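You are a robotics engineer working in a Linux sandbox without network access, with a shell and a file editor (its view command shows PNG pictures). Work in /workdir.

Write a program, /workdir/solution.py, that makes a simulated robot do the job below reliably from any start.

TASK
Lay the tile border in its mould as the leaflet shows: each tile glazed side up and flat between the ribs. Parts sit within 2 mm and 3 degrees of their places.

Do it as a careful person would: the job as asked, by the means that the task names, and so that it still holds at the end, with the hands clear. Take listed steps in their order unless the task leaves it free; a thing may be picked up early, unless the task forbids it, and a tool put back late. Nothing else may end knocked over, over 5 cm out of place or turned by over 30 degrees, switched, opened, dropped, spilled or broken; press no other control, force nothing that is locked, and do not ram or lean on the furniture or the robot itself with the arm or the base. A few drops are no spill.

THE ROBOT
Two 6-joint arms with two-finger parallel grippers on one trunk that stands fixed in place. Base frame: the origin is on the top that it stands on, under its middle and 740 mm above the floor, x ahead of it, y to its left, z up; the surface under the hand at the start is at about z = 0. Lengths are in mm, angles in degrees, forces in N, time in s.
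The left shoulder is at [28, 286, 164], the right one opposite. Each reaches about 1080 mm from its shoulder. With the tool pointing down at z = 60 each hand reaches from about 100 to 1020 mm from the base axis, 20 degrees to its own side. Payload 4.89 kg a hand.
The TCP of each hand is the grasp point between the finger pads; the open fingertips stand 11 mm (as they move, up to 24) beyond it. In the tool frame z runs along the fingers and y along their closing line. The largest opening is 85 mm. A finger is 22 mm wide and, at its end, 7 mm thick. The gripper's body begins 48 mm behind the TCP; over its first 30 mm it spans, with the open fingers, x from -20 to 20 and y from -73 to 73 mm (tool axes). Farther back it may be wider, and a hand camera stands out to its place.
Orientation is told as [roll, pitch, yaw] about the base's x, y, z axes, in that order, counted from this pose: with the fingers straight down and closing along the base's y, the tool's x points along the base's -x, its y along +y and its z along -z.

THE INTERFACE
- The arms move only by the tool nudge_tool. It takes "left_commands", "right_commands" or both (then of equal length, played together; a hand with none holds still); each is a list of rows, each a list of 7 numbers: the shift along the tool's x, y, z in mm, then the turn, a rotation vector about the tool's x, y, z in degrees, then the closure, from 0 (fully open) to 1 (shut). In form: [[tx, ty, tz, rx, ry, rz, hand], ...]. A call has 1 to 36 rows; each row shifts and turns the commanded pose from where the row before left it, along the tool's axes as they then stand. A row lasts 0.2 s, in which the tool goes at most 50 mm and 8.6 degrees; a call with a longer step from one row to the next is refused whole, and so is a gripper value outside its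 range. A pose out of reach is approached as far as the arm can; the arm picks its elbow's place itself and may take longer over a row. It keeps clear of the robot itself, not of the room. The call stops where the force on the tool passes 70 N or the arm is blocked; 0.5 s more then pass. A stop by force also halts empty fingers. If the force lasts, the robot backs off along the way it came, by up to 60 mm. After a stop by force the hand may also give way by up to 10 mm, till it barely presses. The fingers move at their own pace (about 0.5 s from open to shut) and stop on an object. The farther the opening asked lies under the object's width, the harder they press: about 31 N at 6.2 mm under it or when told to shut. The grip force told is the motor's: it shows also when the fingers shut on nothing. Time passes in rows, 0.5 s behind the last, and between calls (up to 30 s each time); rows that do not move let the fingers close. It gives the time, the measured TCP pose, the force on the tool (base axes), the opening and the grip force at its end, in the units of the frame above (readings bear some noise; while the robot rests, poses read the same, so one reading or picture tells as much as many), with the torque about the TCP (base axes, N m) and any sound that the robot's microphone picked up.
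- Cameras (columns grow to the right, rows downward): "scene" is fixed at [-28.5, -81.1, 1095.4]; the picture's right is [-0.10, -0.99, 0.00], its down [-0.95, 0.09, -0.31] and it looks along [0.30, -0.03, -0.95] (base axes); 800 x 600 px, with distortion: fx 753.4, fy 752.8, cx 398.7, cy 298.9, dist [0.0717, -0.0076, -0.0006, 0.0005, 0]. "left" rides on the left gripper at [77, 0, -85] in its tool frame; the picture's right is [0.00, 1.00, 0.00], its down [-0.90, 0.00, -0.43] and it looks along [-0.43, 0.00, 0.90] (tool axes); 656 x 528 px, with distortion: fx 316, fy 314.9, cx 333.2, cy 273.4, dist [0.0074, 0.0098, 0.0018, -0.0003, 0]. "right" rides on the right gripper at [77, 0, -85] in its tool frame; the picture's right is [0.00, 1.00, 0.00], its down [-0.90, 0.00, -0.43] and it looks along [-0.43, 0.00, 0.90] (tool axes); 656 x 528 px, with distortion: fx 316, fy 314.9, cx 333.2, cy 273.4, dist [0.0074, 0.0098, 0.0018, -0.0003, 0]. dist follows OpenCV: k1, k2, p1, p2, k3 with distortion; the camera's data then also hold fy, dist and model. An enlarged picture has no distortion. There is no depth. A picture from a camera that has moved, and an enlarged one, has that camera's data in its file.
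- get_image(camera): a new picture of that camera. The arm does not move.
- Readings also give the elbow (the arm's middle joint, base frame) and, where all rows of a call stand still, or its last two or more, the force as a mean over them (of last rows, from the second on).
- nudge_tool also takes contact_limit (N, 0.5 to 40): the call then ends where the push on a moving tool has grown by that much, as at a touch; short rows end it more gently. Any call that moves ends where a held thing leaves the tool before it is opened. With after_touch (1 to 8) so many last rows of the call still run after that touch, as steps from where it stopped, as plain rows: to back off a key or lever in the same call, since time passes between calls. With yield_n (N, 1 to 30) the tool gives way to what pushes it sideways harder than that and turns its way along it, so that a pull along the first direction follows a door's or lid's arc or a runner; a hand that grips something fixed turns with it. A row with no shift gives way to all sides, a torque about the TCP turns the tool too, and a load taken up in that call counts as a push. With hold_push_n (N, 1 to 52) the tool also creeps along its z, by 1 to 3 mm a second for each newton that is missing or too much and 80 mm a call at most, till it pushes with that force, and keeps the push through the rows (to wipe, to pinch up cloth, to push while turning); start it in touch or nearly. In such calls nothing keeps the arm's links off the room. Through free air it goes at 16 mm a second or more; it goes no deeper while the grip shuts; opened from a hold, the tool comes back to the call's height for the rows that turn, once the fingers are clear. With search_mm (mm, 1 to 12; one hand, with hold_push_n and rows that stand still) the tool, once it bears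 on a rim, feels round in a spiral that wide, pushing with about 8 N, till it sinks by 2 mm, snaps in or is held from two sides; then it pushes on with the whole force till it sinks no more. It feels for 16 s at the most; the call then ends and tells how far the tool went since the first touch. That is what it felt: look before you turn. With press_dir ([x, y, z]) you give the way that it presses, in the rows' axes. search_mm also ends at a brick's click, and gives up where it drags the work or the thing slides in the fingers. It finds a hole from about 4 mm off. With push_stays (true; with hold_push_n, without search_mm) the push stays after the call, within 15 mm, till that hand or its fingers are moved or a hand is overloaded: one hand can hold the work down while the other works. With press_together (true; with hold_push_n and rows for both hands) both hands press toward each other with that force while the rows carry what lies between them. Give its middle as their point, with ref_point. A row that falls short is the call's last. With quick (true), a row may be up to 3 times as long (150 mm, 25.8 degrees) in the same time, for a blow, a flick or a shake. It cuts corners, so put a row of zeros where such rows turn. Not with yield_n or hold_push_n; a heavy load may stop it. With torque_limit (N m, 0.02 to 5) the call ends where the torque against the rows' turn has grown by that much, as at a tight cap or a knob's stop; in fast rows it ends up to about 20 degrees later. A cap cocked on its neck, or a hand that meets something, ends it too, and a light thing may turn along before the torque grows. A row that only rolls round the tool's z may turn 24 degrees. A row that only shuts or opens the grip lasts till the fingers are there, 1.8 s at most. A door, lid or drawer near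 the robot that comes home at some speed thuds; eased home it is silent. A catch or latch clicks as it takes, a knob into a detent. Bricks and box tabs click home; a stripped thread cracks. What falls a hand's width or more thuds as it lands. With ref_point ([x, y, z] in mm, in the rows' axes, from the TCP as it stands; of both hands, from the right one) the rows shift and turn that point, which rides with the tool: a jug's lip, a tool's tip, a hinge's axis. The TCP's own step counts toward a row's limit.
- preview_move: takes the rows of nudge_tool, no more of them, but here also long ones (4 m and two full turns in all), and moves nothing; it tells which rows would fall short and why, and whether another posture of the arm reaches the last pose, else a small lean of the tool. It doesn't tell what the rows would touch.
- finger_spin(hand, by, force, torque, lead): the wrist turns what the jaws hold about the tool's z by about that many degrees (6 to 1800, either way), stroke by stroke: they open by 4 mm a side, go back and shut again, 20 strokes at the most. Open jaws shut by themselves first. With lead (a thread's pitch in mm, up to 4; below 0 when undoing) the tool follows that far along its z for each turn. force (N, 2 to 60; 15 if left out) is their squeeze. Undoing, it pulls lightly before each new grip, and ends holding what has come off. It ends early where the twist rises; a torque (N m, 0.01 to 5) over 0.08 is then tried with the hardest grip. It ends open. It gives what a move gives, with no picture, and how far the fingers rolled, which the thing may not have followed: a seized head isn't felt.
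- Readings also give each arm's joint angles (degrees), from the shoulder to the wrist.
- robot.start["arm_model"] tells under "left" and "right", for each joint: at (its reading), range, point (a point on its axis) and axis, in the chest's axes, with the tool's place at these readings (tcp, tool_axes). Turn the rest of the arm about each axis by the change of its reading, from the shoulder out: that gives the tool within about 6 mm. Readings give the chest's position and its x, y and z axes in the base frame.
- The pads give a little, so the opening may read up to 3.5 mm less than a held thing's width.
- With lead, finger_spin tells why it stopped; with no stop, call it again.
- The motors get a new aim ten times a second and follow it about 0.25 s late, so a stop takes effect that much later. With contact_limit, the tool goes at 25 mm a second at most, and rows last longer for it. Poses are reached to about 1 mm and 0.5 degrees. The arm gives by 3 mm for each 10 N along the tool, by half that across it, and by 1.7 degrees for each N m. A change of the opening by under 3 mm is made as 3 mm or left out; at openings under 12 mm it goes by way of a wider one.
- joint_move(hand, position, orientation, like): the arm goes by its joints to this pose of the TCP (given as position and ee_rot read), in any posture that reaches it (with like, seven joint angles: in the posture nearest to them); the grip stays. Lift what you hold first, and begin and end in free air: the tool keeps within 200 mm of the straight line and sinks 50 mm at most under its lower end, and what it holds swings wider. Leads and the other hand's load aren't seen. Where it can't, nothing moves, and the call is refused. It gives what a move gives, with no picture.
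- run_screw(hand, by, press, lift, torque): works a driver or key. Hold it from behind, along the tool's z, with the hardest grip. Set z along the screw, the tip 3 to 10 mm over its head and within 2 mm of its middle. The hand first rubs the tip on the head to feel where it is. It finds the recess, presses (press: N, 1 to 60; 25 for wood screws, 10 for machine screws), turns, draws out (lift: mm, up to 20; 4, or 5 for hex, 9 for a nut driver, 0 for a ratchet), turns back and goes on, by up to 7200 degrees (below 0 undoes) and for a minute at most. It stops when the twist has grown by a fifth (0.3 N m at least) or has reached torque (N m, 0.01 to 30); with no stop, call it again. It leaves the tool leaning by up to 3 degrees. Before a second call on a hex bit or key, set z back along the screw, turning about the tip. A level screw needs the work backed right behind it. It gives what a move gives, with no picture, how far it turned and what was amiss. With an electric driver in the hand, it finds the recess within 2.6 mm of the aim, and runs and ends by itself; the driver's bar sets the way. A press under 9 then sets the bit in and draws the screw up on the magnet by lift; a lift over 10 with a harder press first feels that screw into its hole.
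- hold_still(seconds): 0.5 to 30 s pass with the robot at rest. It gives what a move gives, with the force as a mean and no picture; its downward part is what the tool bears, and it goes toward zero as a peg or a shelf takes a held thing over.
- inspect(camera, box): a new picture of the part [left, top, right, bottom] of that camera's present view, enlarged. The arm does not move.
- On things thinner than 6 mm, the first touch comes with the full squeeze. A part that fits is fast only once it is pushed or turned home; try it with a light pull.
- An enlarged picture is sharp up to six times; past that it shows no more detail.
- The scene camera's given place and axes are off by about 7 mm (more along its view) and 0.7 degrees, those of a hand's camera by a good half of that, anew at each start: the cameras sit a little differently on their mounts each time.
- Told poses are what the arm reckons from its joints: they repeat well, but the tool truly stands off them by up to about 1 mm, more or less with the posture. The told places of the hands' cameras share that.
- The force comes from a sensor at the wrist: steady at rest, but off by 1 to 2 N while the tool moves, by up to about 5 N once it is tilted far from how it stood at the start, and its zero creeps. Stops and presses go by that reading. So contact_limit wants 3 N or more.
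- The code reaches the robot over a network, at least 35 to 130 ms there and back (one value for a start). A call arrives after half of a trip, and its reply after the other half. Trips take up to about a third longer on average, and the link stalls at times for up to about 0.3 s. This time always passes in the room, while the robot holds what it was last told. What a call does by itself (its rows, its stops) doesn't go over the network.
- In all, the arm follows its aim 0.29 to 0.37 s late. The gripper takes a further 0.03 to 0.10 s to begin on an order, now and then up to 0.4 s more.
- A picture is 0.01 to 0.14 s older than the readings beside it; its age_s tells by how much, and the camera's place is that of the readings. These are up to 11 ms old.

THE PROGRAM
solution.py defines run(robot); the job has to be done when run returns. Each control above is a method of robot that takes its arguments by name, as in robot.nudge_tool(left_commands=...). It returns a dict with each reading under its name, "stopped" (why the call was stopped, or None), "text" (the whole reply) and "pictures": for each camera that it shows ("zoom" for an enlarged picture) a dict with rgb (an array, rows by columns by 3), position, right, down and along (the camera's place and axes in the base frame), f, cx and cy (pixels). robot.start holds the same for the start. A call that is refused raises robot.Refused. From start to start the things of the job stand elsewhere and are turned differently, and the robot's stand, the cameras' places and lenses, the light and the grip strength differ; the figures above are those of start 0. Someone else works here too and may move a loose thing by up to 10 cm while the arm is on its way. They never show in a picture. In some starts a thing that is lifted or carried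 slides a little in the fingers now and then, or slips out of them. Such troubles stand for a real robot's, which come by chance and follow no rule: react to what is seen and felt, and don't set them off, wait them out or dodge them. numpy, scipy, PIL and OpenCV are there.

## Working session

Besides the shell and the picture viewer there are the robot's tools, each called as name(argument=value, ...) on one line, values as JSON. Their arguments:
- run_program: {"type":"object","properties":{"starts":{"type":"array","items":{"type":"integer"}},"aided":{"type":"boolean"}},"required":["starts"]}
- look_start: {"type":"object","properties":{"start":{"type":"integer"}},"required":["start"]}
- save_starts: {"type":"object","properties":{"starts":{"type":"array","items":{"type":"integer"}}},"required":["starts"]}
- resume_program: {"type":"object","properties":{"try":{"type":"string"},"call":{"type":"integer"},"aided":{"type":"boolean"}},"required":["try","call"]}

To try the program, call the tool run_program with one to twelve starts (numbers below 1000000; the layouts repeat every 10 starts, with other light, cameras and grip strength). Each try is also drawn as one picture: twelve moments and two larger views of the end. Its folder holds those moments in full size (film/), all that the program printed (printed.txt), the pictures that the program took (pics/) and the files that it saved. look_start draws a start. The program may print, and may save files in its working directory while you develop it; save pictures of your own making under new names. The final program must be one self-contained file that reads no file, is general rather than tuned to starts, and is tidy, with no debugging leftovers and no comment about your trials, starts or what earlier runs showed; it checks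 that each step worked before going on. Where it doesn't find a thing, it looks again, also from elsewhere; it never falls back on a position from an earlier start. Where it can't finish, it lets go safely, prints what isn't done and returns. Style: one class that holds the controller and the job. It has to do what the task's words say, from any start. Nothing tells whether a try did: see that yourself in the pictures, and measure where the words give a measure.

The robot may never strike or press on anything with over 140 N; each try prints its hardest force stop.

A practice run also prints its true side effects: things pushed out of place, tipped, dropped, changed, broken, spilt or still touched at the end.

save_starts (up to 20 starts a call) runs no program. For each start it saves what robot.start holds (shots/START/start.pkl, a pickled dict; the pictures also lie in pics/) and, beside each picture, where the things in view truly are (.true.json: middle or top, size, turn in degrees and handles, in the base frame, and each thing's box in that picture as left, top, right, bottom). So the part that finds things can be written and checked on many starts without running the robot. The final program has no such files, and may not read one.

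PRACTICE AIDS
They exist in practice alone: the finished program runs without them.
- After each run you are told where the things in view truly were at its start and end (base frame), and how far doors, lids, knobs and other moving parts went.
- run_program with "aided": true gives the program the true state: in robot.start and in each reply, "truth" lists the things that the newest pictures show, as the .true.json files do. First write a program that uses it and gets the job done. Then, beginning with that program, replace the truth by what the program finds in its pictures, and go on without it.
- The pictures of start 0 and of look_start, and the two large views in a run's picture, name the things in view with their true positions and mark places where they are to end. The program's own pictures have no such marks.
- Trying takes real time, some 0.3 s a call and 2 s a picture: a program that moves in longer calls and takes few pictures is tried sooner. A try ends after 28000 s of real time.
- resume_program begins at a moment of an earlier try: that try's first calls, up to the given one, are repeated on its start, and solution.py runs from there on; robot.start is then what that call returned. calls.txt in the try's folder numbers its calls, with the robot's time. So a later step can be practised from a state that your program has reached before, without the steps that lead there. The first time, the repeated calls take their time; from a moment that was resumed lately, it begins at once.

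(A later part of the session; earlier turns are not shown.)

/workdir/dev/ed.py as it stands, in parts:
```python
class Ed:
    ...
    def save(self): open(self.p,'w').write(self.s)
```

run_program(starts=[50,51,52,53,54,55,56,57,58,59,60,61])

```text
start 50: the program ran to its end; ended at 634 s after 497 calls; force stops 0; side effects: none; picture: runs/018_start50/film.png
truly, at the start (base frame, mm): mosaic mould middle [243.0, 14.0, 16.0], turned -91.0 degrees; square yellow tile middle [348.0, 288.0, 15.0], turned -91.0 degrees; narrow red tile middle [256.0, -221.0, 15.0], turned -91.0 degrees; square green tile middle [262.0, 209.0, 15.0], turned -91.0 degrees; narrow brown tile middle [342.0, -167.0, 15.0], turned -91.0 degrees; narrow red tile middle [170.0, -275.0, 15.0], turned -91.0 degrees; narrow green tile middle [172.0, -165.0, 15.0], turned -91.0 degrees; square black tile middle [192.0, 297.0, 15.0], turned 167.0 degrees; narrow green tile middle [168.0, 219.0, 15.0], turned -41.0 degrees; square brown tile middle [347.0, 208.0, 15.0], turned -91.0 degrees; narrow red tile middle [340.0, -277.0, 15.0], turned -91.0 degrees; narrow black tile middle [171.0, -220.0, 15.0], turned -91.0 degrees; narrow green tile middle [245.0, -154.0, 15.0], turned 75.0 degrees; square yellow tile middle [263.0, 289.0, 15.0], turned -91.0 degrees; narrow red tile middle [341.0, -222.0, 15.0], turned -91.0 degrees; narrow yellow tile middle [255.0, -276.0, 15.0], turned -91.0 degrees
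truly, at the end (base frame, mm): mosaic mould middle [243.0, 15.0, 16.0], turned -91.0 degrees; square yellow tile middle [277.0, 118.0, 25.0], turned -91.0 degrees; narrow red tile middle [224.0, 54.0, 25.0], turned -92.0 degrees; square green tile middle [276.0, 41.0, 25.0], turned -91.0 degrees; narrow brown tile middle [275.0, 2.0, 25.0], turned -91.0 degrees; narrow red tile middle [222.0, -76.0, 25.0], turned -91.0 degrees; narrow green tile middle [225.0, 132.0, 25.0], turned -90.0 degrees; square black tile middle [274.0, -90.0, 25.0], turned 179.0 degrees; narrow green tile middle [223.0, 1.0, 25.0], turned 89.0 degrees; square brown tile middle [224.0, 93.0, 25.0], turned -91.0 degrees; narrow red tile middle [275.0, -25.0, 25.0], turned -91.0 degrees; narrow black tile middle [224.0, 28.0, 25.0], turned -91.0 degrees; narrow green tile middle [274.0, -51.0, 25.0], turned 89.0 degrees; square yellow tile middle [223.0, -37.0, 25.0], turned -91.0 degrees; narrow red tile middle [276.0, 80.0, 25.0], turned -91.0 degrees; narrow yellow tile middle [222.0, -102.0, 25.0], turned -91.0 degrees

start 51: the program ran to its end; ended at 634 s after 511 calls; force stops 0; side effects: none; picture: runs/018_start51/film.png
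truly, at the start (base frame, mm): mosaic mould middle [244.0, 13.0, 16.0], turned -92.0 degrees; square yellow tile middle [353.0, 285.0, 15.0], turned -92.0 degrees; narrow red tile middle [252.0, -222.0, 15.0], turned -92.0 degrees; square green tile middle [266.0, 207.0, 15.0], turned -92.0 degrees; narrow brown tile middle [351.0, -164.0, 15.0], turned 179.0 degrees; narrow red tile middle [165.0, -275.0, 15.0], turned -92.0 degrees; narrow green tile middle [169.0, -165.0, 15.0], turned -92.0 degrees; square black tile middle [184.0, 290.0, 15.0], turned -92.0 degrees; square brown tile middle [351.0, 205.0, 15.0], turned -92.0 degrees; narrow red tile middle [335.0, -280.0, 15.0], turned -92.0 degrees; narrow black tile middle [167.0, -220.0, 15.0], turned -92.0 degrees; narrow green tile middle [254.0, -167.0, 15.0], turned -92.0 degrees; square yellow tile middle [268.0, 287.0, 15.0], turned -92.0 degrees; narrow red tile middle [337.0, -225.0, 15.0], turned -92.0 degrees; narrow yellow tile middle [250.0, -277.0, 15.0], turned -92.0 degrees; leaflet middle [550.0, -428.0, 133.0], turned -85.0 degrees
truly, at the end (base frame, mm): mosaic mould middle [244.0, 13.0, 16.0], turned -92.0 degrees; square yellow tile middle [279.0, 116.0, 25.0], turned -92.0 degrees; narrow red tile middle [225.0, 53.0, 25.0], turned -92.0 degrees; square green tile middle [276.0, 39.0, 25.0], turned -92.0 degrees; narrow brown tile middle [275.0, -1.0, 25.0], turned -92.0 degrees; narrow red tile middle [221.0, -77.0, 25.0], turned -92.0 degrees; square black tile middle [272.0, -92.0, 25.0], turned -92.0 degrees; narrow green tile middle [224.0, 1.0, 25.0], turned -92.0 degrees; square brown tile middle [226.0, 92.0, 25.0], turned -92.0 degrees; narrow red tile middle [275.0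, -27.0, 25.0], turned -92.0 degrees; narrow black tile middle [224.0, 27.0, 25.0], turned -93.0 degrees; narrow green tile middle [274.0, -52.0, 25.0], turned -92.0 degrees; square yellow tile middle [222.0, -38.0, 25.0], turned -92.0 degrees; narrow red tile middle [278.0, 77.0, 25.0], turned -92.0 degrees; narrow yellow tile middle [220.0, -103.0, 25.0], turned -92.0 degrees; leaflet middle [550.0, -428.0, 133.0], turned -85.0 degrees

start 52: the program ran to its end; ended at 617 s after 494 calls; force stops 0; side effects: none; picture: runs/018_start52/film.png
truly, at the start (base frame, mm): mosaic mould middle [255.0, 26.0, 16.0], turned -89.0 degrees; square yellow tile middle [358.0, 318.0, 15.0], turned -154.0 degrees; narrow red tile middle [277.0, -209.0, 15.0], turned -89.0 degrees; square green tile middle [266.0, 221.0, 15.0], turned -89.0 degrees; narrow brown tile middle [375.0, -140.0, 15.0], turned 21.0 degrees; narrow red tile middle [194.0, -266.0, 15.0], turned -89.0 degrees; narrow green tile middle [191.0, -156.0, 15.0], turned -89.0 degrees; square black tile middle [179.0, 299.0, 15.0], turned -89.0 degrees; narrow green tile middle [181.0, 219.0, 15.0], turned -89.0 degrees; square brown tile middle [347.0, 236.0, 15.0], turned 103.0 degrees; narrow red tile middle [364.0, -261.0, 15.0], turned -89.0 degrees; narrow black tile middle [192.0, -211.0, 15.0], turned -89.0 degrees; narrow green tile middle [276.0, -154.0, 15.0], turned -89.0 degrees; square yellow tile middle [264.0, 301.0, 15.0], turned -89.0 degrees; narrow red tile middle [362.0, -206.0, 15.0], turned -89.0 degrees; narrow yellow tile middle [279.0, -264.0, 15.0], turned -89.0 degrees
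truly, at the end (base frame, mm): mosaic mould middle [256.0, 26.0, 16.0], turned -89.0 degrees; square yellow tile middle [285.0, 131.0, 25.0], turned -89.0 degrees; narrow red tile middle [235.0, 64.0, 25.0], turned -88.0 degrees; square green tile middle [287.0, 53.0, 25.0], turned -89.0 degrees; narrow brown tile middle [288.0, 14.0, 25.0], turned 91.0 degrees; narrow red tile middle [238.0, -66.0, 25.0], turned -88.0 degrees; narrow green tile middle [232.0, 142.0, 25.0], turned -88.0 degrees; square black tile middle [290.0, -77.0, 25.0], turned -89.0 degrees; narrow green tile middle [236.0, 13.0, 25.0], turned -88.0 degrees; square brown tile middle [233.0, 104.0, 25.0], turned 91.0 degrees; narrow red tile middle [288.0, -12.0, 25.0], turned -89.0 degrees; narrow black tile middle [235.0, 39.0, 25.0], turned -89.0 degrees; narrow green tile middle [289.0, -38.0, 25.0], turned -88.0 degrees; square yellow tile middle [237.0, -27.0, 25.0], turned -88.0 degrees; narrow red tile middle [286.0, 92.0, 25.0], turned -89.0 degrees; narrow yellow tile middle [238.0, -92.0, 25.0], turned -88.0 degrees

start 53: the program ran to its end; ended at 683 s after 549 calls; force stops 0; side effects: none; picture: runs/018_start53/film.png
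truly, at the start (base frame, mm): mosaic mould middle [246.0, 20.0, 16.0], turned -92.0 degrees; square yellow tile middle [344.0, 295.0, 15.0], turned -141.0 degrees; narrow red tile middle [252.0, -216.0, 15.0], turned -92.0 degrees; square green tile middle [270.0, 214.0, 15.0], turned -92.0 degrees; narrow brown tile middle [339.0, -164.0, 15.0], turned -92.0 degrees; narrow red tile middle [165.0, -267.0, 15.0], turned -92.0 degrees; narrow green tile middle [169.0, -157.0, 15.0], turned -92.0 degrees; square black tile middle [188.0, 297.0, 15.0], turned -92.0 degrees; narrow green tile middle [169.0, 217.0, 15.0], turned -84.0 degrees; square brown tile middle [355.0, 210.0, 15.0], turned -92.0 degrees; narrow red tile middle [335.0, -274.0, 15.0], turned -92.0 degrees; narrow black tile middle [167.0, -212.0, 15.0], turned -92.0 degrees; narrow green tile middle [254.0, -161.0, 15.0], turned -92.0 degrees; square yellow tile middle [273.0, 294.0, 15.0], turned -92.0 degrees; narrow red tile middle [323.0, -205.0, 15.0], turned 74.0 degrees; narrow yellow tile middle [250.0, -271.0, 15.0], turned -92.0 degrees
truly, at the end (base frame, mm): mosaic mould middle [246.0, 20.0, 16.0], turned -92.0 degrees; square yellow tile middle [283.0, 122.0, 25.0], turned -93.0 degrees; narrow red tile middle [228.0, 59.0, 25.0], turned -92.0 degrees; square green tile middle [279.0, 45.0, 25.0], turned -92.0 degrees; narrow brown tile middle [277.0, 6.0, 25.0], turned -92.0 degrees; narrow red tile middle [222.0, -70.0, 25.0], turned -92.0 degrees; narrow green tile middle [231.0, 137.0, 25.0], turned -92.0 degrees; square black tile middle [273.0, -85.0, 25.0], turned -93.0 degrees; narrow green tile middle [226.0, 7.0, 25.0], turned -93.0 degrees; square brown tile middle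 [229.0, 98.0, 25.0], turned -92.0 degrees; narrow red tile middle [276.0, -20.0, 25.0], turned -93.0 degrees; narrow black tile middle [226.0, 34.0, 25.0], turned -92.0 degrees; narrow green tile middle [275.0, -46.0, 25.0], turned -93.0 degrees; square yellow tile middle [224.0, -31.0, 25.0], turned -92.0 degrees; narrow red tile middle [281.0, 84.0, 25.0], turned 88.0 degrees; narrow yellow tile middle [221.0, -97.0, 25.0], turned -92.0 degrees

start 54: the program ran to its end; ended at 611 s after 504 calls; force stops 0; side effects: none; picture: runs/018_start54/film.png
truly, at the start (base frame, mm): mosaic mould middle [239.0, 14.0, 16.0], turned -91.0 degrees; square yellow tile middle [346.0, 287.0, 15.0], turned -91.0 degrees; narrow red tile middle [251.0, -221.0, 15.0], turned -91.0 degrees; square green tile middle [255.0, 201.0, 15.0], turned -40.0 degrees; narrow brown tile middle [337.0, -168.0, 15.0], turned -91.0 degrees; narrow red tile middle [165.0, -274.0, 15.0], turned -91.0 degrees; narrow green tile middle [167.0, -164.0, 15.0], turned -91.0 degrees; square black tile middle [176.0, 290.0, 15.0], turned -91.0 degrees; narrow green tile middle [174.0, 210.0, 15.0], turned -91.0 degrees; square brown tile middle [344.0, 207.0, 15.0], turned -91.0 degrees; narrow red tile middle [335.0, -278.0, 15.0], turned -91.0 degrees; narrow black tile middle [166.0, -219.0, 15.0], turned -91.0 degrees; narrow green tile middle [252.0, -166.0, 15.0], turned -91.0 degrees; square yellow tile middle [261.0, 289.0, 15.0], turned -91.0 degrees; narrow red tile middle [346.0, -223.0, 15.0], turned -132.0 degrees; narrow yellow tile middle [250.0, -276.0, 15.0], turned -91.0 degrees
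truly, at the end (base frame, mm): mosaic mould middle [240.0, 14.0, 16.0], turned -91.0 degrees; square yellow tile middle [274.0, 118.0, 25.0], turned -91.0 degrees; narrow red tile middle [220.0, 54.0, 25.0], turned -91.0 degrees; square green tile middle [272.0, 40.0, 25.0], turned -1.0 degrees; narrow brown tile middle [271.0, 1.0, 25.0], turned -91.0 degrees; narrow red tile middle [217.0, -76.0, 25.0], turned -91.0 degrees; narrow green tile middle [222.0, 131.0, 25.0], turned -91.0 degrees; square black tile middle [269.0, -90.0, 25.0], turned -91.0 degrees; narrow green tile middle [219.0, 2.0, 25.0], turned -91.0 degrees; square brown tile middle [221.0, 93.0, 25.0], turned -91.0 degrees; narrow red tile middle [271.0, -25.0, 25.0], turned -91.0 degrees; narrow black tile middle [220.0, 28.0, 25.0], turned -91.0 degrees; narrow green tile middle [271.0, -51.0, 25.0], turned -91.0 degrees; square yellow tile middle [218.0, -37.0, 25.0], turned -91.0 degrees; narrow red tile middle [273.0, 79.0, 25.0], turned -91.0 degrees; narrow yellow tile middle [217.0, -102.0, 25.0], turned -92.0 degrees

start 55: the program ran to its end; ended at 602 s after 486 calls; force stops 0; side effects: none; picture: runs/018_start55/film.png
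truly, at the start (base frame, mm): mosaic mould middle [256.0, 125.0, 16.0], turned -93.0 degrees; square yellow tile middle [362.0, 386.0, 15.0], turned 41.0 degrees; narrow red tile middle [258.0, -110.0, 15.0], turned -93.0 degrees; square green tile middle [283.0, 319.0, 15.0], turned -93.0 degrees; narrow brown tile middle [346.0, -60.0, 15.0], turned -93.0 degrees; narrow red tile middle [170.0, -160.0, 15.0], turned -93.0 degrees; narrow green tile middle [176.0, -50.0, 15.0], turned -93.0 degrees; square brown tile middle [368.0, 314.0, 15.0], turned -93.0 degrees; narrow red tile middle [340.0, -170.0, 15.0], turned -93.0 degrees; narrow black tile middle [173.0, -105.0, 15.0], turned -93.0 degrees; narrow green tile middle [261.0, -55.0, 15.0], turned -93.0 degrees; square yellow tile middle [288.0, 399.0, 15.0], turned -93.0 degrees; narrow red tile middle [343.0, -115.0, 15.0], turned -93.0 degrees; narrow yellow tile middle [255.0, -165.0, 15.0], turned -93.0 degrees; leaflet middle [544.0, -257.0, 133.0], turned -91.0 degrees; orange t-shirt middle [286.0, 573.0, 31.0], its own corners (two of the hem, then the upper outer ends) [[254.0, 562.0, 9.0], [280.0, 555.0, 1.0], [344.0, 487.0, 1.0], [259.0, 673.0, 2.0]], the middle of its top edge [330.0, 590.0, 2.0], 22% lying open
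truly, at the end (base frame, mm): mosaic mould middle [256.0, 126.0, 16.0], turned -93.0 degrees; square yellow tile middle [294.0, 227.0, 25.0], turned 87.0 degrees; narrow red tile middle [238.0, 166.0, 25.0], turned -93.0 degrees; square green tile middle [289.0, 150.0, 25.0], turned -94.0 degrees; narrow brown tile middle [287.0, 111.0, 25.0], turned -93.0 degrees; narrow red tile middle [231.0, 36.0, 25.0], turned -92.0 degrees; narrow green tile middle [243.0, 243.0, 25.0], turned -93.0 degrees; square black tile middle [282.0, 20.0, 25.0], turned -3.0 degrees; narrow green tile middle [236.0, 114.0, 25.0], turned -93.0 degrees; square brown tile middle [240.0, 205.0, 25.0], turned -93.0 degrees; narrow red tile middle [286.0, 85.0, 25.0], turned -93.0 degrees; narrow black tile middle [237.0, 140.0, 25.0], turned -93.0 degrees; narrow green tile middle [284.0, 59.0, 25.0], turned -94.0 degrees; square yellow tile middle [233.0, 75.0, 25.0], turned -3.0 degrees; narrow red tile middle [291.0, 188.0, 25.0], turned -93.0 degrees; narrow yellow tile middle [229.0, 10.0, 25.0], turned -93.0 degrees

start 56: the program ran to its end; ended at 682 s after 536 calls; force stops 0; side effects: none; picture: runs/018_start56/film.png
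truly, at the start (base frame, mm): mosaic mould middle [253.0, 20.0, 16.0], turned -90.0 degrees; square yellow tile middle [354.0, 295.0, 15.0], turned -90.0 degrees; narrow red tile middle [268.0, -215.0, 15.0], turned -90.0 degrees; square green tile middle [253.0, 213.0, 15.0], turned -84.0 degrees; narrow brown tile middle [353.0, -160.0, 15.0], turned -90.0 degrees; narrow red tile middle [183.0, -269.0, 15.0], turned -90.0 degrees; square black tile middle [197.0, 300.0, 15.0], turned 153.0 degrees; narrow green tile middle [184.0, 216.0, 15.0], turned -90.0 degrees; square brown tile middle [354.0, 215.0, 15.0], turned -90.0 degrees; narrow red tile middle [353.0, -270.0, 15.0], turned -90.0 degrees; narrow black tile middle [183.0, -214.0, 15.0], turned -90.0 degrees; narrow green tile middle [268.0, -160.0, 15.0], turned -90.0 degrees; square yellow tile middle [269.0, 295.0, 15.0], turned -90.0 degrees; narrow red tile middle [353.0, -215.0, 15.0], turned -90.0 degrees; narrow yellow tile middle [268.0, -270.0, 15.0], turned -90.0 degrees; leaflet middle [533.0, -445.0, 133.0], turned -86.0 degrees
truly, at the end (base frame, mm): mosaic mould middle [253.0, 21.0, 16.0], turned -90.0 degrees; square yellow tile middle [285.0, 125.0, 25.0], turned -90.0 degrees; narrow red tile middle [233.0, 60.0, 25.0], turned -89.0 degrees; square green tile middle [285.0, 47.0, 25.0], turned -90.0 degrees; narrow brown tile middle [284.0, 8.0, 25.0], turned -90.0 degrees; narrow red tile middle [233.0, -70.0, 25.0], turned -90.0 degrees; narrow green tile middle [233.0, 137.0, 25.0], turned -91.0 degrees; square black tile middle [284.0, -83.0, 25.0], turned -180.0 degrees; narrow green tile middle [232.0, 8.0, 25.0], turned -90.0 degrees; square brown tile middle [233.0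, 99.0, 25.0], turned -90.0 degrees; narrow red tile middle [284.0, -18.0, 25.0], turned -90.0 degrees; narrow black tile middle [233.0, 34.0, 25.0], turned -90.0 degrees; narrow green tile middle [285.0, -44.0, 25.0], turned -90.0 degrees; square yellow tile middle [233.0, -31.0, 25.0], turned -90.0 degrees; narrow red tile middle [285.0, 86.0, 25.0], turned -90.0 degrees; narrow yellow tile middle [233.0, -97.0, 25.0], turned -90.0 degrees

start 57: the program ran to its end; ended at 619 s after 511 calls; force stops 0; side effects: none; picture: runs/018_start57/film.png
truly, at the start (base frame, mm): mosaic mould middle [246.0, 22.0, 16.0], turned -93.0 degrees; square yellow tile middle [362.0, 291.0, 15.0], turned -93.0 degrees; narrow red tile middle [263.0, -230.0, 15.0], turned -86.0 degrees; square green tile middle [273.0, 216.0, 15.0], turned -93.0 degrees; narrow brown tile middle [337.0, -163.0, 15.0], turned -93.0 degrees; narrow red tile middle [161.0, -264.0, 15.0], turned -93.0 degrees; narrow green tile middle [167.0, -154.0, 15.0], turned -93.0 degrees; square black tile middle [204.0, 276.0, 15.0], turned 21.0 degrees; square brown tile middle [376.0, 225.0, 15.0], turned 176.0 degrees; narrow red tile middle [330.0, -273.0, 15.0], turned -93.0 degrees; narrow black tile middle [164.0, -209.0, 15.0], turned -93.0 degrees; narrow green tile middle [252.0, -159.0, 15.0], turned -93.0 degrees; square yellow tile middle [277.0, 296.0, 15.0], turned -93.0 degrees; narrow red tile middle [334.0, -218.0, 15.0], turned -93.0 degrees; narrow yellow tile middle [246.0, -269.0, 15.0], turned -93.0 degrees; leaflet middle [537.0, -462.0, 133.0], turned -91.0 degrees
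truly, at the end (base frame, mm): mosaic mould middle [246.0, 22.0, 16.0], turned -93.0 degrees; square yellow tile middle [283.0, 124.0, 25.0], turned -93.0 degrees; narrow red tile middle [229.0, 62.0, 25.0], turned -93.0 degrees; square green tile middle [280.0, 47.0, 25.0], turned -93.0 degrees; narrow brown tile middle [277.0, 8.0, 25.0], turned -93.0 degrees; narrow red tile middle [221.0, -67.0, 25.0], turned -93.0 degrees; narrow green tile middle [232.0, 140.0, 25.0], turned -93.0 degrees; square black tile middle [272.0, -84.0, 25.0], turned -3.0 degrees; narrow green tile middle [225.0, 10.0, 25.0], turned -93.0 degrees; square brown tile middle [230.0, 101.0, 25.0], turned 176.0 degrees; narrow red tile middle [276.0, -18.0, 25.0], turned -93.0 degrees; narrow black tile middle [227.0, 36.0, 25.0], turned -94.0 degrees; narrow green tile middle [275.0, -44.0, 25.0], turned -93.0 degrees; square yellow tile middle [223.0, -29.0, 25.0], turned -93.0 degrees; narrow red tile middle [281.0, 85.0, 25.0], turned -93.0 degrees; narrow yellow tile middle [219.0, -93.0, 25.0], turned -93.0 degrees

start 58: the program ran to its end; ended at 627 s after 490 calls; force stops 0; side effects: none; picture: runs/018_start58/film.png
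truly, at the start (base frame, mm): mosaic mould middle [247.0, 19.0, 16.0], turned -93.0 degrees; square yellow tile middle [361.0, 288.0, 15.0], turned -93.0 degrees; narrow red tile middle [252.0, -217.0, 15.0], turned -93.0 degrees; square green tile middle [272.0, 213.0, 15.0], turned -93.0 degrees; narrow brown tile middle [339.0, -166.0, 15.0], turned -93.0 degrees; narrow red tile middle [164.0, -268.0, 15.0], turned -93.0 degrees; narrow green tile middle [169.0, -158.0, 15.0], turned -93.0 degrees; square brown tile middle [357.0, 208.0, 15.0], turned -93.0 degrees; narrow red tile middle [334.0, -276.0, 15.0], turned -93.0 degrees; narrow black tile middle [167.0, -213.0, 15.0], turned -93.0 degrees; narrow green tile middle [254.0, -162.0, 15.0], turned -93.0 degrees; square yellow tile middle [276.0, 293.0, 15.0], turned -93.0 degrees; narrow red tile middle [336.0, -221.0, 15.0], turned -93.0 degrees; narrow yellow tile middle [249.0, -272.0, 15.0], turned -93.0 degrees; leaflet middle [536.0, -384.0, 133.0], turned -89.0 degrees
truly, at the end (base frame, mm): mosaic mould middle [247.0, 19.0, 16.0], turned -93.0 degrees; square yellow tile middle [284.0, 121.0, 25.0], turned -93.0 degrees; narrow red tile middle [229.0, 59.0, 25.0], turned -93.0 degrees; square green tile middle [281.0, 43.0, 25.0], turned -93.0 degrees; narrow brown tile middle [279.0, 5.0, 25.0], turned -93.0 degrees; narrow red tile middle [223.0, -71.0, 25.0], turned -93.0 degrees; narrow green tile middle [233.0, 136.0, 25.0], turned -93.0 degrees; square black tile middle [274.0, -86.0, 25.0], turned 87.0 degrees; narrow green tile middle [227.0, 7.0, 25.0], turned -92.0 degrees; square brown tile middle [231.0, 97.0, 25.0], turned -93.0 degrees; narrow red tile middle [277.0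, -21.0, 25.0], turned -93.0 degrees; narrow black tile middle [228.0, 32.0, 25.0], turned -93.0 degrees; narrow green tile middle [276.0, -47.0, 25.0], turned -93.0 degrees; square yellow tile middle [225.0, -32.0, 25.0], turned -93.0 degrees; narrow red tile middle [283.0, 82.0, 25.0], turned -93.0 degrees; narrow yellow tile middle [222.0, -97.0, 25.0], turned -92.0 degrees

start 59: the program ran to its end; ended at 630 s after 496 calls; force stops 0; side effects: none; picture: runs/018_start59/film.png
truly, at the start (base frame, mm): mosaic mould middle [251.0, -21.0, 16.0], turned -88.0 degrees; square yellow tile middle [341.0, 258.0, 15.0], turned -88.0 degrees; narrow red tile middle [276.0, -255.0, 15.0], turned -88.0 degrees; square green tile middle [259.0, 175.0, 15.0], turned -88.0 degrees; narrow brown tile middle [359.0, -197.0, 15.0], turned -88.0 degrees; narrow red tile middle [193.0, -313.0, 15.0], turned -88.0 degrees; narrow green tile middle [189.0, -203.0, 15.0], turned -88.0 degrees; square black tile middle [171.0, 251.0, 15.0], turned -88.0 degrees; narrow green tile middle [163.0, 159.0, 15.0], turned 62.0 degrees; square brown tile middle [358.0, 183.0, 15.0], turned -125.0 degrees; narrow red tile middle [363.0, -307.0, 15.0], turned -88.0 degrees; narrow black tile middle [191.0, -258.0, 15.0], turned -88.0 degrees; narrow green tile middle [274.0, -200.0, 15.0], turned -88.0 degrees; square yellow tile middle [256.0, 255.0, 15.0], turned -88.0 degrees; narrow red tile middle [361.0, -252.0, 15.0], turned -88.0 degrees; narrow yellow tile middle [278.0, -310.0, 15.0], turned -88.0 degrees
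truly, at the end (base frame, mm): mosaic mould middle [251.0, -21.0, 16.0], turned -88.0 degrees; square yellow tile middle [280.0, 85.0, 25.0], turned -88.0 degrees; narrow red tile middle [230.0, 18.0, 25.0], turned -88.0 degrees; square green tile middle [282.0, 7.0, 25.0], turned -88.0 degrees; narrow brown tile middle [284.0, -32.0, 25.0], turned -88.0 degrees; narrow red tile middle [235.0, -112.0, 25.0], turned -87.0 degrees; narrow green tile middle [231.0, -34.0, 25.0], turned -88.0 degrees; square black tile middle [287.0, -123.0, 25.0], turned -88.0 degrees; narrow green tile middle [227.0, 96.0, 25.0], turned 92.0 degrees; square brown tile middle [229.0, 57.0, 25.0], turned -88.0 degrees; narrow red tile middle [284.0, -58.0, 25.0], turned -88.0 degrees; narrow black tile middle [230.0, -9.0, 25.0], turned 92.0 degrees; narrow green tile middle [285.0, -84.0, 25.0], turned -88.0 degrees; square yellow tile middle [233.0, -73.0, 25.0], turned -87.0 degrees; narrow red tile middle [280.0, 45.0, 25.0], turned -88.0 degrees; narrow yellow tile middle [235.0, -139.0, 25.0], turned -88.0 degrees

start 60: the program ran to its end; ended at 639 s after 510 calls; force stops 0; side effects: none; picture: runs/018_start60/film.png
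truly, at the start (base frame, mm): mosaic mould middle [243.0, 14.0, 16.0], turned -91.0 degrees; square yellow tile middle [348.0, 288.0, 15.0], turned -91.0 degrees; narrow red tile middle [256.0, -221.0, 15.0], turned -91.0 degrees; square green tile middle [262.0, 209.0, 15.0], turned -91.0 degrees; narrow brown tile middle [342.0, -167.0, 15.0], turned -91.0 degrees; narrow red tile middle [170.0, -275.0, 15.0], turned -91.0 degrees; narrow green tile middle [172.0, -165.0, 15.0], turned -91.0 degrees; square black tile middle [192.0, 297.0, 15.0], turned 167.0 degrees; narrow green tile middle [168.0, 219.0, 15.0], turned -41.0 degrees; square brown tile middle [347.0, 208.0, 15.0], turned -91.0 degrees; narrow red tile middle [340.0, -277.0, 15.0], turned -91.0 degrees; narrow black tile middle [171.0, -220.0, 15.0], turned -91.0 degrees; narrow green tile middle [245.0, -154.0, 15.0], turned 75.0 degrees; square yellow tile middle [263.0, 289.0, 15.0], turned -91.0 degrees; narrow red tile middle [341.0, -222.0, 15.0], turned -91.0 degrees; narrow yellow tile middle [255.0, -276.0, 15.0], turned -91.0 degrees
truly, at the end (base frame, mm): mosaic mould middle [243.0, 15.0, 16.0], turned -91.0 degrees; square yellow tile middle [276.0, 118.0, 25.0], turned -91.0 degrees; narrow red tile middle [224.0, 54.0, 25.0], turned -91.0 degrees; square green tile middle [276.0, 40.0, 25.0], turned -91.0 degrees; narrow brown tile middle [275.0, 2.0, 25.0], turned -91.0 degrees; narrow red tile middle [222.0, -76.0, 25.0], turned -91.0 degrees; narrow green tile middle [225.0, 132.0, 25.0], turned -91.0 degrees; square black tile middle [274.0, -89.0, 25.0], turned 179.0 degrees; narrow green tile middle [223.0, 2.0, 25.0], turned 89.0 degrees; square brown tile middle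 [225.0, 93.0, 25.0], turned -91.0 degrees; narrow red tile middle [274.0, -25.0, 25.0], turned -91.0 degrees; narrow black tile middle [223.0, 28.0, 25.0], turned -91.0 degrees; narrow green tile middle [274.0, -50.0, 25.0], turned 89.0 degrees; square yellow tile middle [222.0, -37.0, 25.0], turned -90.0 degrees; narrow red tile middle [276.0, 79.0, 25.0], turned -91.0 degrees; narrow yellow tile middle [222.0, -103.0, 25.0], turned -91.0 degrees

start 61: the program ran to its end; ended at 585 s after 498 calls; force stops 0; side effects: none; picture: runs/018_start61/film.png
truly, at the start (base frame, mm): mosaic mould middle [244.0, 13.0, 16.0], turned -92.0 degrees; square yellow tile middle [353.0, 285.0, 15.0], turned -92.0 degrees; narrow red tile middle [252.0, -222.0, 15.0], turned -92.0 degrees; square green tile middle [266.0, 207.0, 15.0], turned -92.0 degrees; narrow brown tile middle [351.0, -164.0, 15.0], turned 179.0 degrees; narrow red tile middle [165.0, -275.0, 15.0], turned -92.0 degrees; narrow green tile middle [169.0, -165.0, 15.0], turned -92.0 degrees; square brown tile middle [351.0, 205.0, 15.0], turned -92.0 degrees; narrow red tile middle [335.0, -280.0, 15.0], turned -92.0 degrees; narrow black tile middle [167.0, -220.0, 15.0], turned -92.0 degrees; narrow green tile middle [254.0, -167.0, 15.0], turned -92.0 degrees; square yellow tile middle [268.0, 287.0, 15.0], turned -92.0 degrees; narrow red tile middle [337.0, -225.0, 15.0], turned -92.0 degrees; narrow yellow tile middle [250.0, -277.0, 15.0], turned -92.0 degrees; leaflet middle [550.0, -428.0, 133.0], turned -85.0 degrees
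truly, at the end (base frame, mm): mosaic mould middle [244.0, 13.0, 16.0], turned -92.0 degrees; square yellow tile middle [279.0, 116.0, 25.0], turned -92.0 degrees; narrow red tile middle [225.0, 53.0, 25.0], turned -92.0 degrees; square green tile middle [277.0, 39.0, 25.0], turned -92.0 degrees; narrow brown tile middle [275.0, 0.0, 25.0], turned -92.0 degrees; narrow red tile middle [221.0, -77.0, 25.0], turned -92.0 degrees; square black tile middle [272.0, -91.0, 25.0], turned -92.0 degrees; narrow green tile middle [224.0, 1.0, 25.0], turned -91.0 degrees; square brown tile middle [227.0, 92.0, 25.0], turned -92.0 degrees; narrow red tile middle [275.0, -27.0, 25.0], turned -92.0 degrees; narrow black tile middle [224.0, 27.0, 25.0], turned -91.0 degrees; narrow green tile middle [274.0, -52.0, 25.0], turned -92.0 degrees; square yellow tile middle [222.0, -38.0, 25.0], turned -92.0 degrees; narrow red tile middle [278.0, 77.0, 25.0], turned -92.0 degrees; narrow yellow tile middle [220.0, -103.0, 25.0], turned -92.0 degrees; leaflet middle [550.0, -428.0, 133.0], turned -85.0 degrees
```

```bash
cd /workdir && cat > dev/m18.py <<'E'
import numpy as np
E={
50:([243,15,-91],"Y277,118,-91 r224,54,-92 G276,41,-91 b275,2,-91 r222,-76,-91 g225,132,-90 K274,-90,179 g223,1,89 B224,93,-91 r275,-25,-91 k224,28,-91 g274,-51,89 Y223,-37,-91 r276,80,-91 y222,-102,-91"),
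51:([244,13,-92],"Y279,116,-92 r225,53,-92 G276,39,-92 b275,-1,-92 r221,-77,-92 K272,-92,-92 g224,1,-92 B226,92,-92 r275,-27,-92 k224,27,-93 g274,-52,-92 Y222,-38,-92 r278,77,-92 y220,-103,-92"),
52:([256,26,-89],"Y285,131,-89 r235,64,-88 G287,53,-89 b288,14,91 r238,-66,-88 g232,142,-88 K290,-77,-89 g236,13,-88 B233,104,91 r288,-12,-89 k235,39,-89 g289,-38,-88 Y237,-27,-88 r286,92,-89 y238,-92,-88"),
53:([246,20,-92],"Y283,122,-93 r228,59,-92 G279,45,-92 b277,6,-92 r222,-70,-92 g231,137,-92 K273,-85,-93 g226,7,-93 B229,98,-92 r276,-20,-93 k226,34,-92 g275,-46,-93 Y224,-31,-92 r281,84,88 y221,-97,-92"),
54:([240,14,-91],"Y274,118,-91 r220,54,-91 G272,40,-1 b271,1,-91 r217,-76,-91 g222,131,-91 K269,-90,-91 g219,2,-91 B221,93,-91 r271,-25,-91 k220,28,-91 g271,-51,-91 Y218,-37,-91 r273,79,-91 y217,-102,-92"),
55:([256,126,-93],"Y294,227,87 r238,166,-93 G289,150,-94 b287,111,-93 r231,36,-92 g243,243,-93 K282,20,-3 g236,114,-93 B240,205,-93 r286,85,-93 k237,140,-93 g284,59,-94 Y233,75,-3 r291,188,-93 y229,10,-93"),
56:([253,21,-90],"Y285,125,-90 r233,60,-89 G285,47,-90 b284,8,-90 r233,-70,-90 g233,137,-91 K284,-83,-180 g232,8,-90 B233,99,-90 r284,-18,-90 k233,34,-90 g285,-44,-90 Y233,-31,-90 r285,86,-90 y233,-97,-90"),
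57:([246,22,-93],"Y283,124,-93 r229,62,-93 G280,47,-93 b277,8,-93 r221,-67,-93 g232,140,-93 K272,-84,-3 g225,10,-93 B230,101,176 r276,-18,-93 k227,36,-94 g275,-44,-93 Y223,-29,-93 r281,85,-93 y219,-93,-93"),
58:([247,19,-93],"Y284,121,-93 r229,59,-93 G281,43,-93 b279,5,-93 r223,-71,-93 g233,136,-93 K274,-86,87 g227,7,-92 B231,97,-93 r277,-21,-93 k228,32,-93 g276,-47,-93 Y225,-32,-93 r283,82,-93 y222,-97,-92"),
59:([251,-21,-88],"Y280,85,-88 r230,18,-88 G282,7,-88 b284,-32,-88 r235,-112,-87 g231,-34,-88 K287,-123,-88 g227,96,92 B229,57,-88 r284,-58,-88 k230,-9,92 g285,-84,-88 Y233,-73,-87 r280,45,-88 y235,-139,-88"),
60:([243,15,-91],"Y276,118,-91 r224,54,-91 G276,40,-91 b275,2,-91 r222,-76,-91 g225,132,-91 K274,-89,179 g223,2,89 B225,93,-91 r274,-25,-91 k223,28,-91 g274,-50,89 Y222,-37,-90 r276,79,-91 y222,-103,-91"),
61:([244,13,-92],"Y279,116,-92 r225,53,-92 G277,39,-92 b275,0,-92 r221,-77,-92 K272,-91,-92 g224,1,-91 B227,92,-92 r275,-27,-92 k224,27,-91 g274,-52,-92 Y222,-38,-92 r278,77,-92 y220,-103,-92"),
}
cells=[]
for v,row in ((26,"YrGbrgK"),(-26,"gBrkgYry")):
    u=-130
    for c in row:
        w=52 if c.isupper() else 26
        cells.append((c,u+w/2,v)); u+=w
for s,(m,t) in E.items():
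    a=np.radians(m[2]); R=np.array([[np.cos(a),-np.sin(a)],[np.sin(a),np.cos(a)]])
    used=set(); D=[];A=[]
    for x in t.split():
        p=np.array(eval(x[1:]),float); uv=R.T@(p[:2]-m[:2])-[0,6]
        d,k=min((np.hypot(uv[0]-c[1],uv[1]-c[2]),k) for k,c in enumerate(cells) if c[0]==x[0])
        used.add(k);D.append(d);per=90 if x[0].isupper() else 180
        A.append(abs((p[2]-m[2]+per/2)%per-per/2))
    print(s,len(used),'max off %.1f mm'%max(D),'max turn',max(A),[cells[k] for k in range(15) if k not in used])
E
python dev/m18.py
for s in 50 51 52 53 54 55 56 57 58 59 60 61; do d=runs/018_start$s; echo $s imgs $(grep -c get_image $d/calls.txt) insp $(grep -c inspect $d/calls.txt) "printed: $(cat $d/printed.txt | tr '\n' '|' | cut -c1-200)"; done; head -5 runs/018_start53/calls.txt; cmp solution.py runs/018_start53/solution.py && echo same
python - <<'E'
from PIL import Image
import glob
ims=[]
for s in (51,61):
    fs=sorted(glob.glob(f'/workdir/runs/018_start{s}/pics/*.png'),key=lambda f:int(f.split('/')[-1].split('_')[0]))
    print(fs[-3:])
    ims+= [Image.open(f).convert('RGB') for f in fs[-3:]]
W,H=ims[0].size
o=Image.new('RGB',(3*W,2*H))
for k,i in enumerate(ims): o.paste(i,((k%3)*W,(k//3)*H))
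o.save('/workdir/my/end18.png')
E
```

```text
50 15 max off 1.4 mm max turn 1.0 []
51 14 max off 1.4 mm max turn 1.0 [('g', -117.0, -26)]
52 15 max off 2.1 mm max turn 1.0 []
53 15 max off 1.6 mm max turn 1.0 []
54 15 max off 1.6 mm max turn 1.0 []
55 15 max off 1.3 mm max turn 1.0 []
56 15 max off 1.0 mm max turn 1.0 []
57 15 max off 1.2 mm max turn 1.0 []
58 15 max off 1.1 mm max turn 1.0 []
59 15 max off 1.1 mm max turn 1.0 []
60 15 max off 1.7 mm max turn 1.0 []
61 14 max off 1.2 mm max turn 1.0 [('g', -117.0, -26)]
50 imgs 38 insp 36 printed: 
51 imgs 41 insp 37 printed: 
52 imgs 41 insp 36 printed: 
53 imgs 47 insp 39 printed: 
54 imgs 41 insp 37 printed: 
55 imgs 41 insp 35 printed: 
56 imgs 47 insp 38 printed: 
57 imgs 41 insp 37 printed: 
58 imgs 38 insp 36 printed: 
59 imgs 41 insp 35 printed: 
60 imgs 41 insp 37 printed: 
61 imgs 38 insp 36 printed: 
1 1.9 s nudge_tool
2 4.2 s nudge_tool
3 4.3 s preview_move
4 6.4 s nudge_tool
5 6.5 s get_image
same
['/workdir/runs/018_start51/pics/551_right.png', '/workdir/runs/018_start51/pics/554_right.png', '/workdir/runs/018_start51/pics/558_right.png']
['/workdir/runs/018_start61/pics/537_right.png', '/workdir/runs/018_start61/pics/540_right.png', '/workdir/runs/018_start61/pics/543_right.png']
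```

View /workdir/my/end18.png

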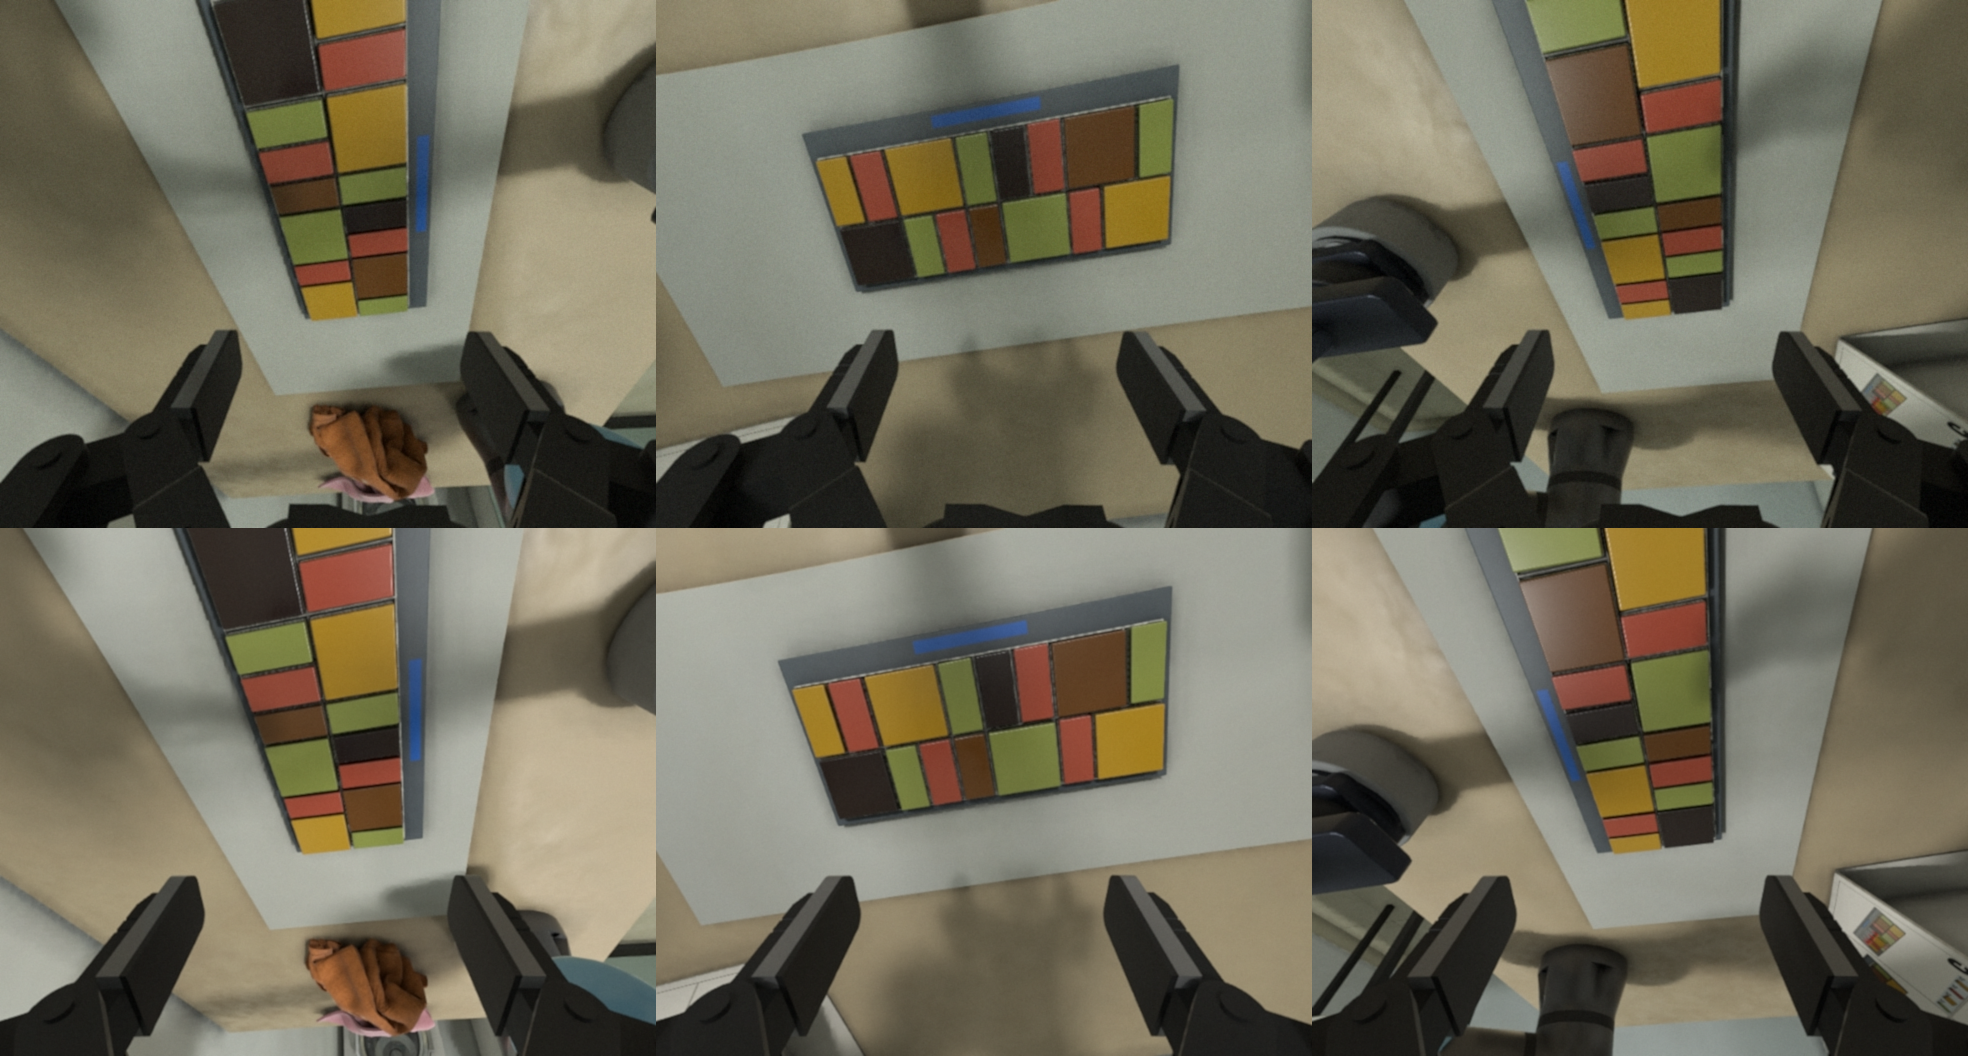

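```bash
cd /workdir && cat >> dev/m18.py <<'E'
m,t=E[52]
for yaw in (-89.4,-89,-88.75,-88.5):
    a=np.radians(yaw); R=np.array([[np.cos(a),-np.sin(a)],[np.sin(a),np.cos(a)]]); D=[]
    for x in t.split():
        p=np.array(eval(x[1:]),float); uv=R.T@(p[:2]-m[:2])-[0,6]
        D.append(min(np.hypot(uv[0]-c[1],uv[1]-c[2]) for c in cells if c[0]==x[0]))
    print(yaw,'max %.1f mean %.1f'%(max(D),np.mean(D)))
E
python dev/m18.py | tail -4
python - <<'E'
import re
for s in range(50,62):
    L=[l.split() for l in open(f'/workdir/runs/018_start{s}/calls.txt')]
    q=''.join({'nudge_tool':'n','preview_move':'p','get_image':'G','inspect':'I'}[l[3]] for l in L)
    first=q.index('I')
    print(s,'G before first pick',q[:first].count('G'))
    for m in re.finditer(r'(p+n+G){2,}',q[first:]):
        a=first+m.start()
        if first+m.end()<len(q)-3: print('   search at call',a+1,L[a][1],'s  ...',q[a-22:a],'|',m.group(),'|',q[first+m.end():first+m.end()+20])
E
grep -c . runs/018_start53/calls.txt; awk '{print NF}' runs/018_start53/calls.txt | sort | uniq -c
```

```text
-89.4 max 2.9 mean 1.2
-89 max 2.1 mean 0.9
-88.75 max 1.5 mean 0.7
-88.5 max 1.2 mean 0.7
50 G before first pick 20
51 G before first pick 20
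   search at call 242 317.3 s  ... nnnnnnnpnnInppnInnnnnn | pnGpnGpnG | ppnInnnnnGnnnnnnnnnI
52 G before first pick 20
   search at call 103 138.7 s  ... GnnnnnnnnnInppnInnnnnn | pnGpnGpnG | ppnInnnnnGnnnnnnnnnI
53 G before first pick 20
   search at call 145 191.3 s  ... GnnnnnnnnnInppnInnnnnn | pnGpnGpnG | ppnInnnnnGnnnnnnnnpn
   search at call 419 517.4 s  ... pppnInnnnnnnnppnInnnnn | pnGpnGpnG | ppnInnnnnGnnnnnnnnnI
   search at call 511 629.6 s  ... pppnInnnnnnnnppnInnnnn | pnGpnGpnG | ppnInnnnnGnnnnnnnnnI
54 G before first pick 20
   search at call 121 163.1 s  ... nGnnnnnnnnnInppnInnnnn | pnGpnGpnG | ppnInnnnnGnnnnnnnnnI
55 G before first pick 20
   search at call 267 330.5 s  ... GnnnnnnnnnInppnInnnnnn | pnGpnGpnG | ppnInnnnnGnnnnnnnnpn
56 G before first pick 20
   search at call 238 313.7 s  ... InnnnnGnnnnnnnnnInppnI | pnGpnGpnG | ppnInnnnnGnnnnnnnnpn
   search at call 444 555.6 s  ... GnnnnnnnnnInpppnInnnnn | ppnGpnGpnG | pppnInnnnnppnGpnGpnG
   search at call 464 588.0 s  ... nnppnGpnGpnGpppnInnnnn | ppnGpnGpnG | pppnInnnnnnnnppnInnn
57 G before first pick 20
   search at call 207 266.6 s  ... GnnnnnnnnnInpppnInnnnn | pnGpnGppnG | pppnInnnnnnnnppnInnn
58 G before first pick 20
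59 G before first pick 20
   search at call 301 404.9 s  ... nnnnnnnnIpppnInnnnnpnn | ppnnGpnGpnG | pppppppppppppppppppp
60 G before first pick 20
   search at call 286 377.0 s  ... InnnnnGnnnnnnnnnInppnI | pnGpnGpnG | ppnInnnnnGnnnnnnnnnI
61 G before first pick 20
549
    549 4
```

```bash
cd /workdir && python - <<'E'
import re,glob
from PIL import Image, ImageDraw
tiles=[]
for s in range(50,62):
    L=[l.split() for l in open(f'runs/018_start{s}/calls.txt')]
    q=''.join({'nudge_tool':'n','preview_move':'p','get_image':'G','inspect':'I'}[l[3]] for l in L)
    fs=sorted(glob.glob(f'runs/018_start{s}/pics/*.png'),key=lambda f:int(f.split('/')[-1].split('_')[0]))
    fs=[f for f in fs if not f.split('/')[-1].startswith('000')]
    idx=[k for k,c in enumerate(q) if c in 'GI']
    if len(fs)!=len(idx): print(s,len(fs),len(idx),fs[:4]); continue
    at=dict(zip(idx,fs)); first=q.index('I')
    for m in re.finditer(r'(p+n+G){2,}',q[first:]):
        a=first+m.start()
        if first+m.end()<len(q)-3:
            prev=max(k for k in idx if k<a); g=[k for k in idx if k>a][:2]
            row=[Image.open(at[k]).convert('RGB').resize((328,264)) for k in [prev]+g]
            ImageDraw.Draw(row[0]).text((4,4),f'start {s} call {a+1}',fill=(255,255,0))
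            tiles.append(row)
o=Image.new('RGB',(328*6,264*((len(tiles)+1)//2)))
for k,row in enumerate(tiles):
    for j,i in enumerate(row): o.paste(i,((k%2*3+j)*328,k//2*264))
o.save('my/s18.png'); print(len(tiles))
E
```

```text
13
```

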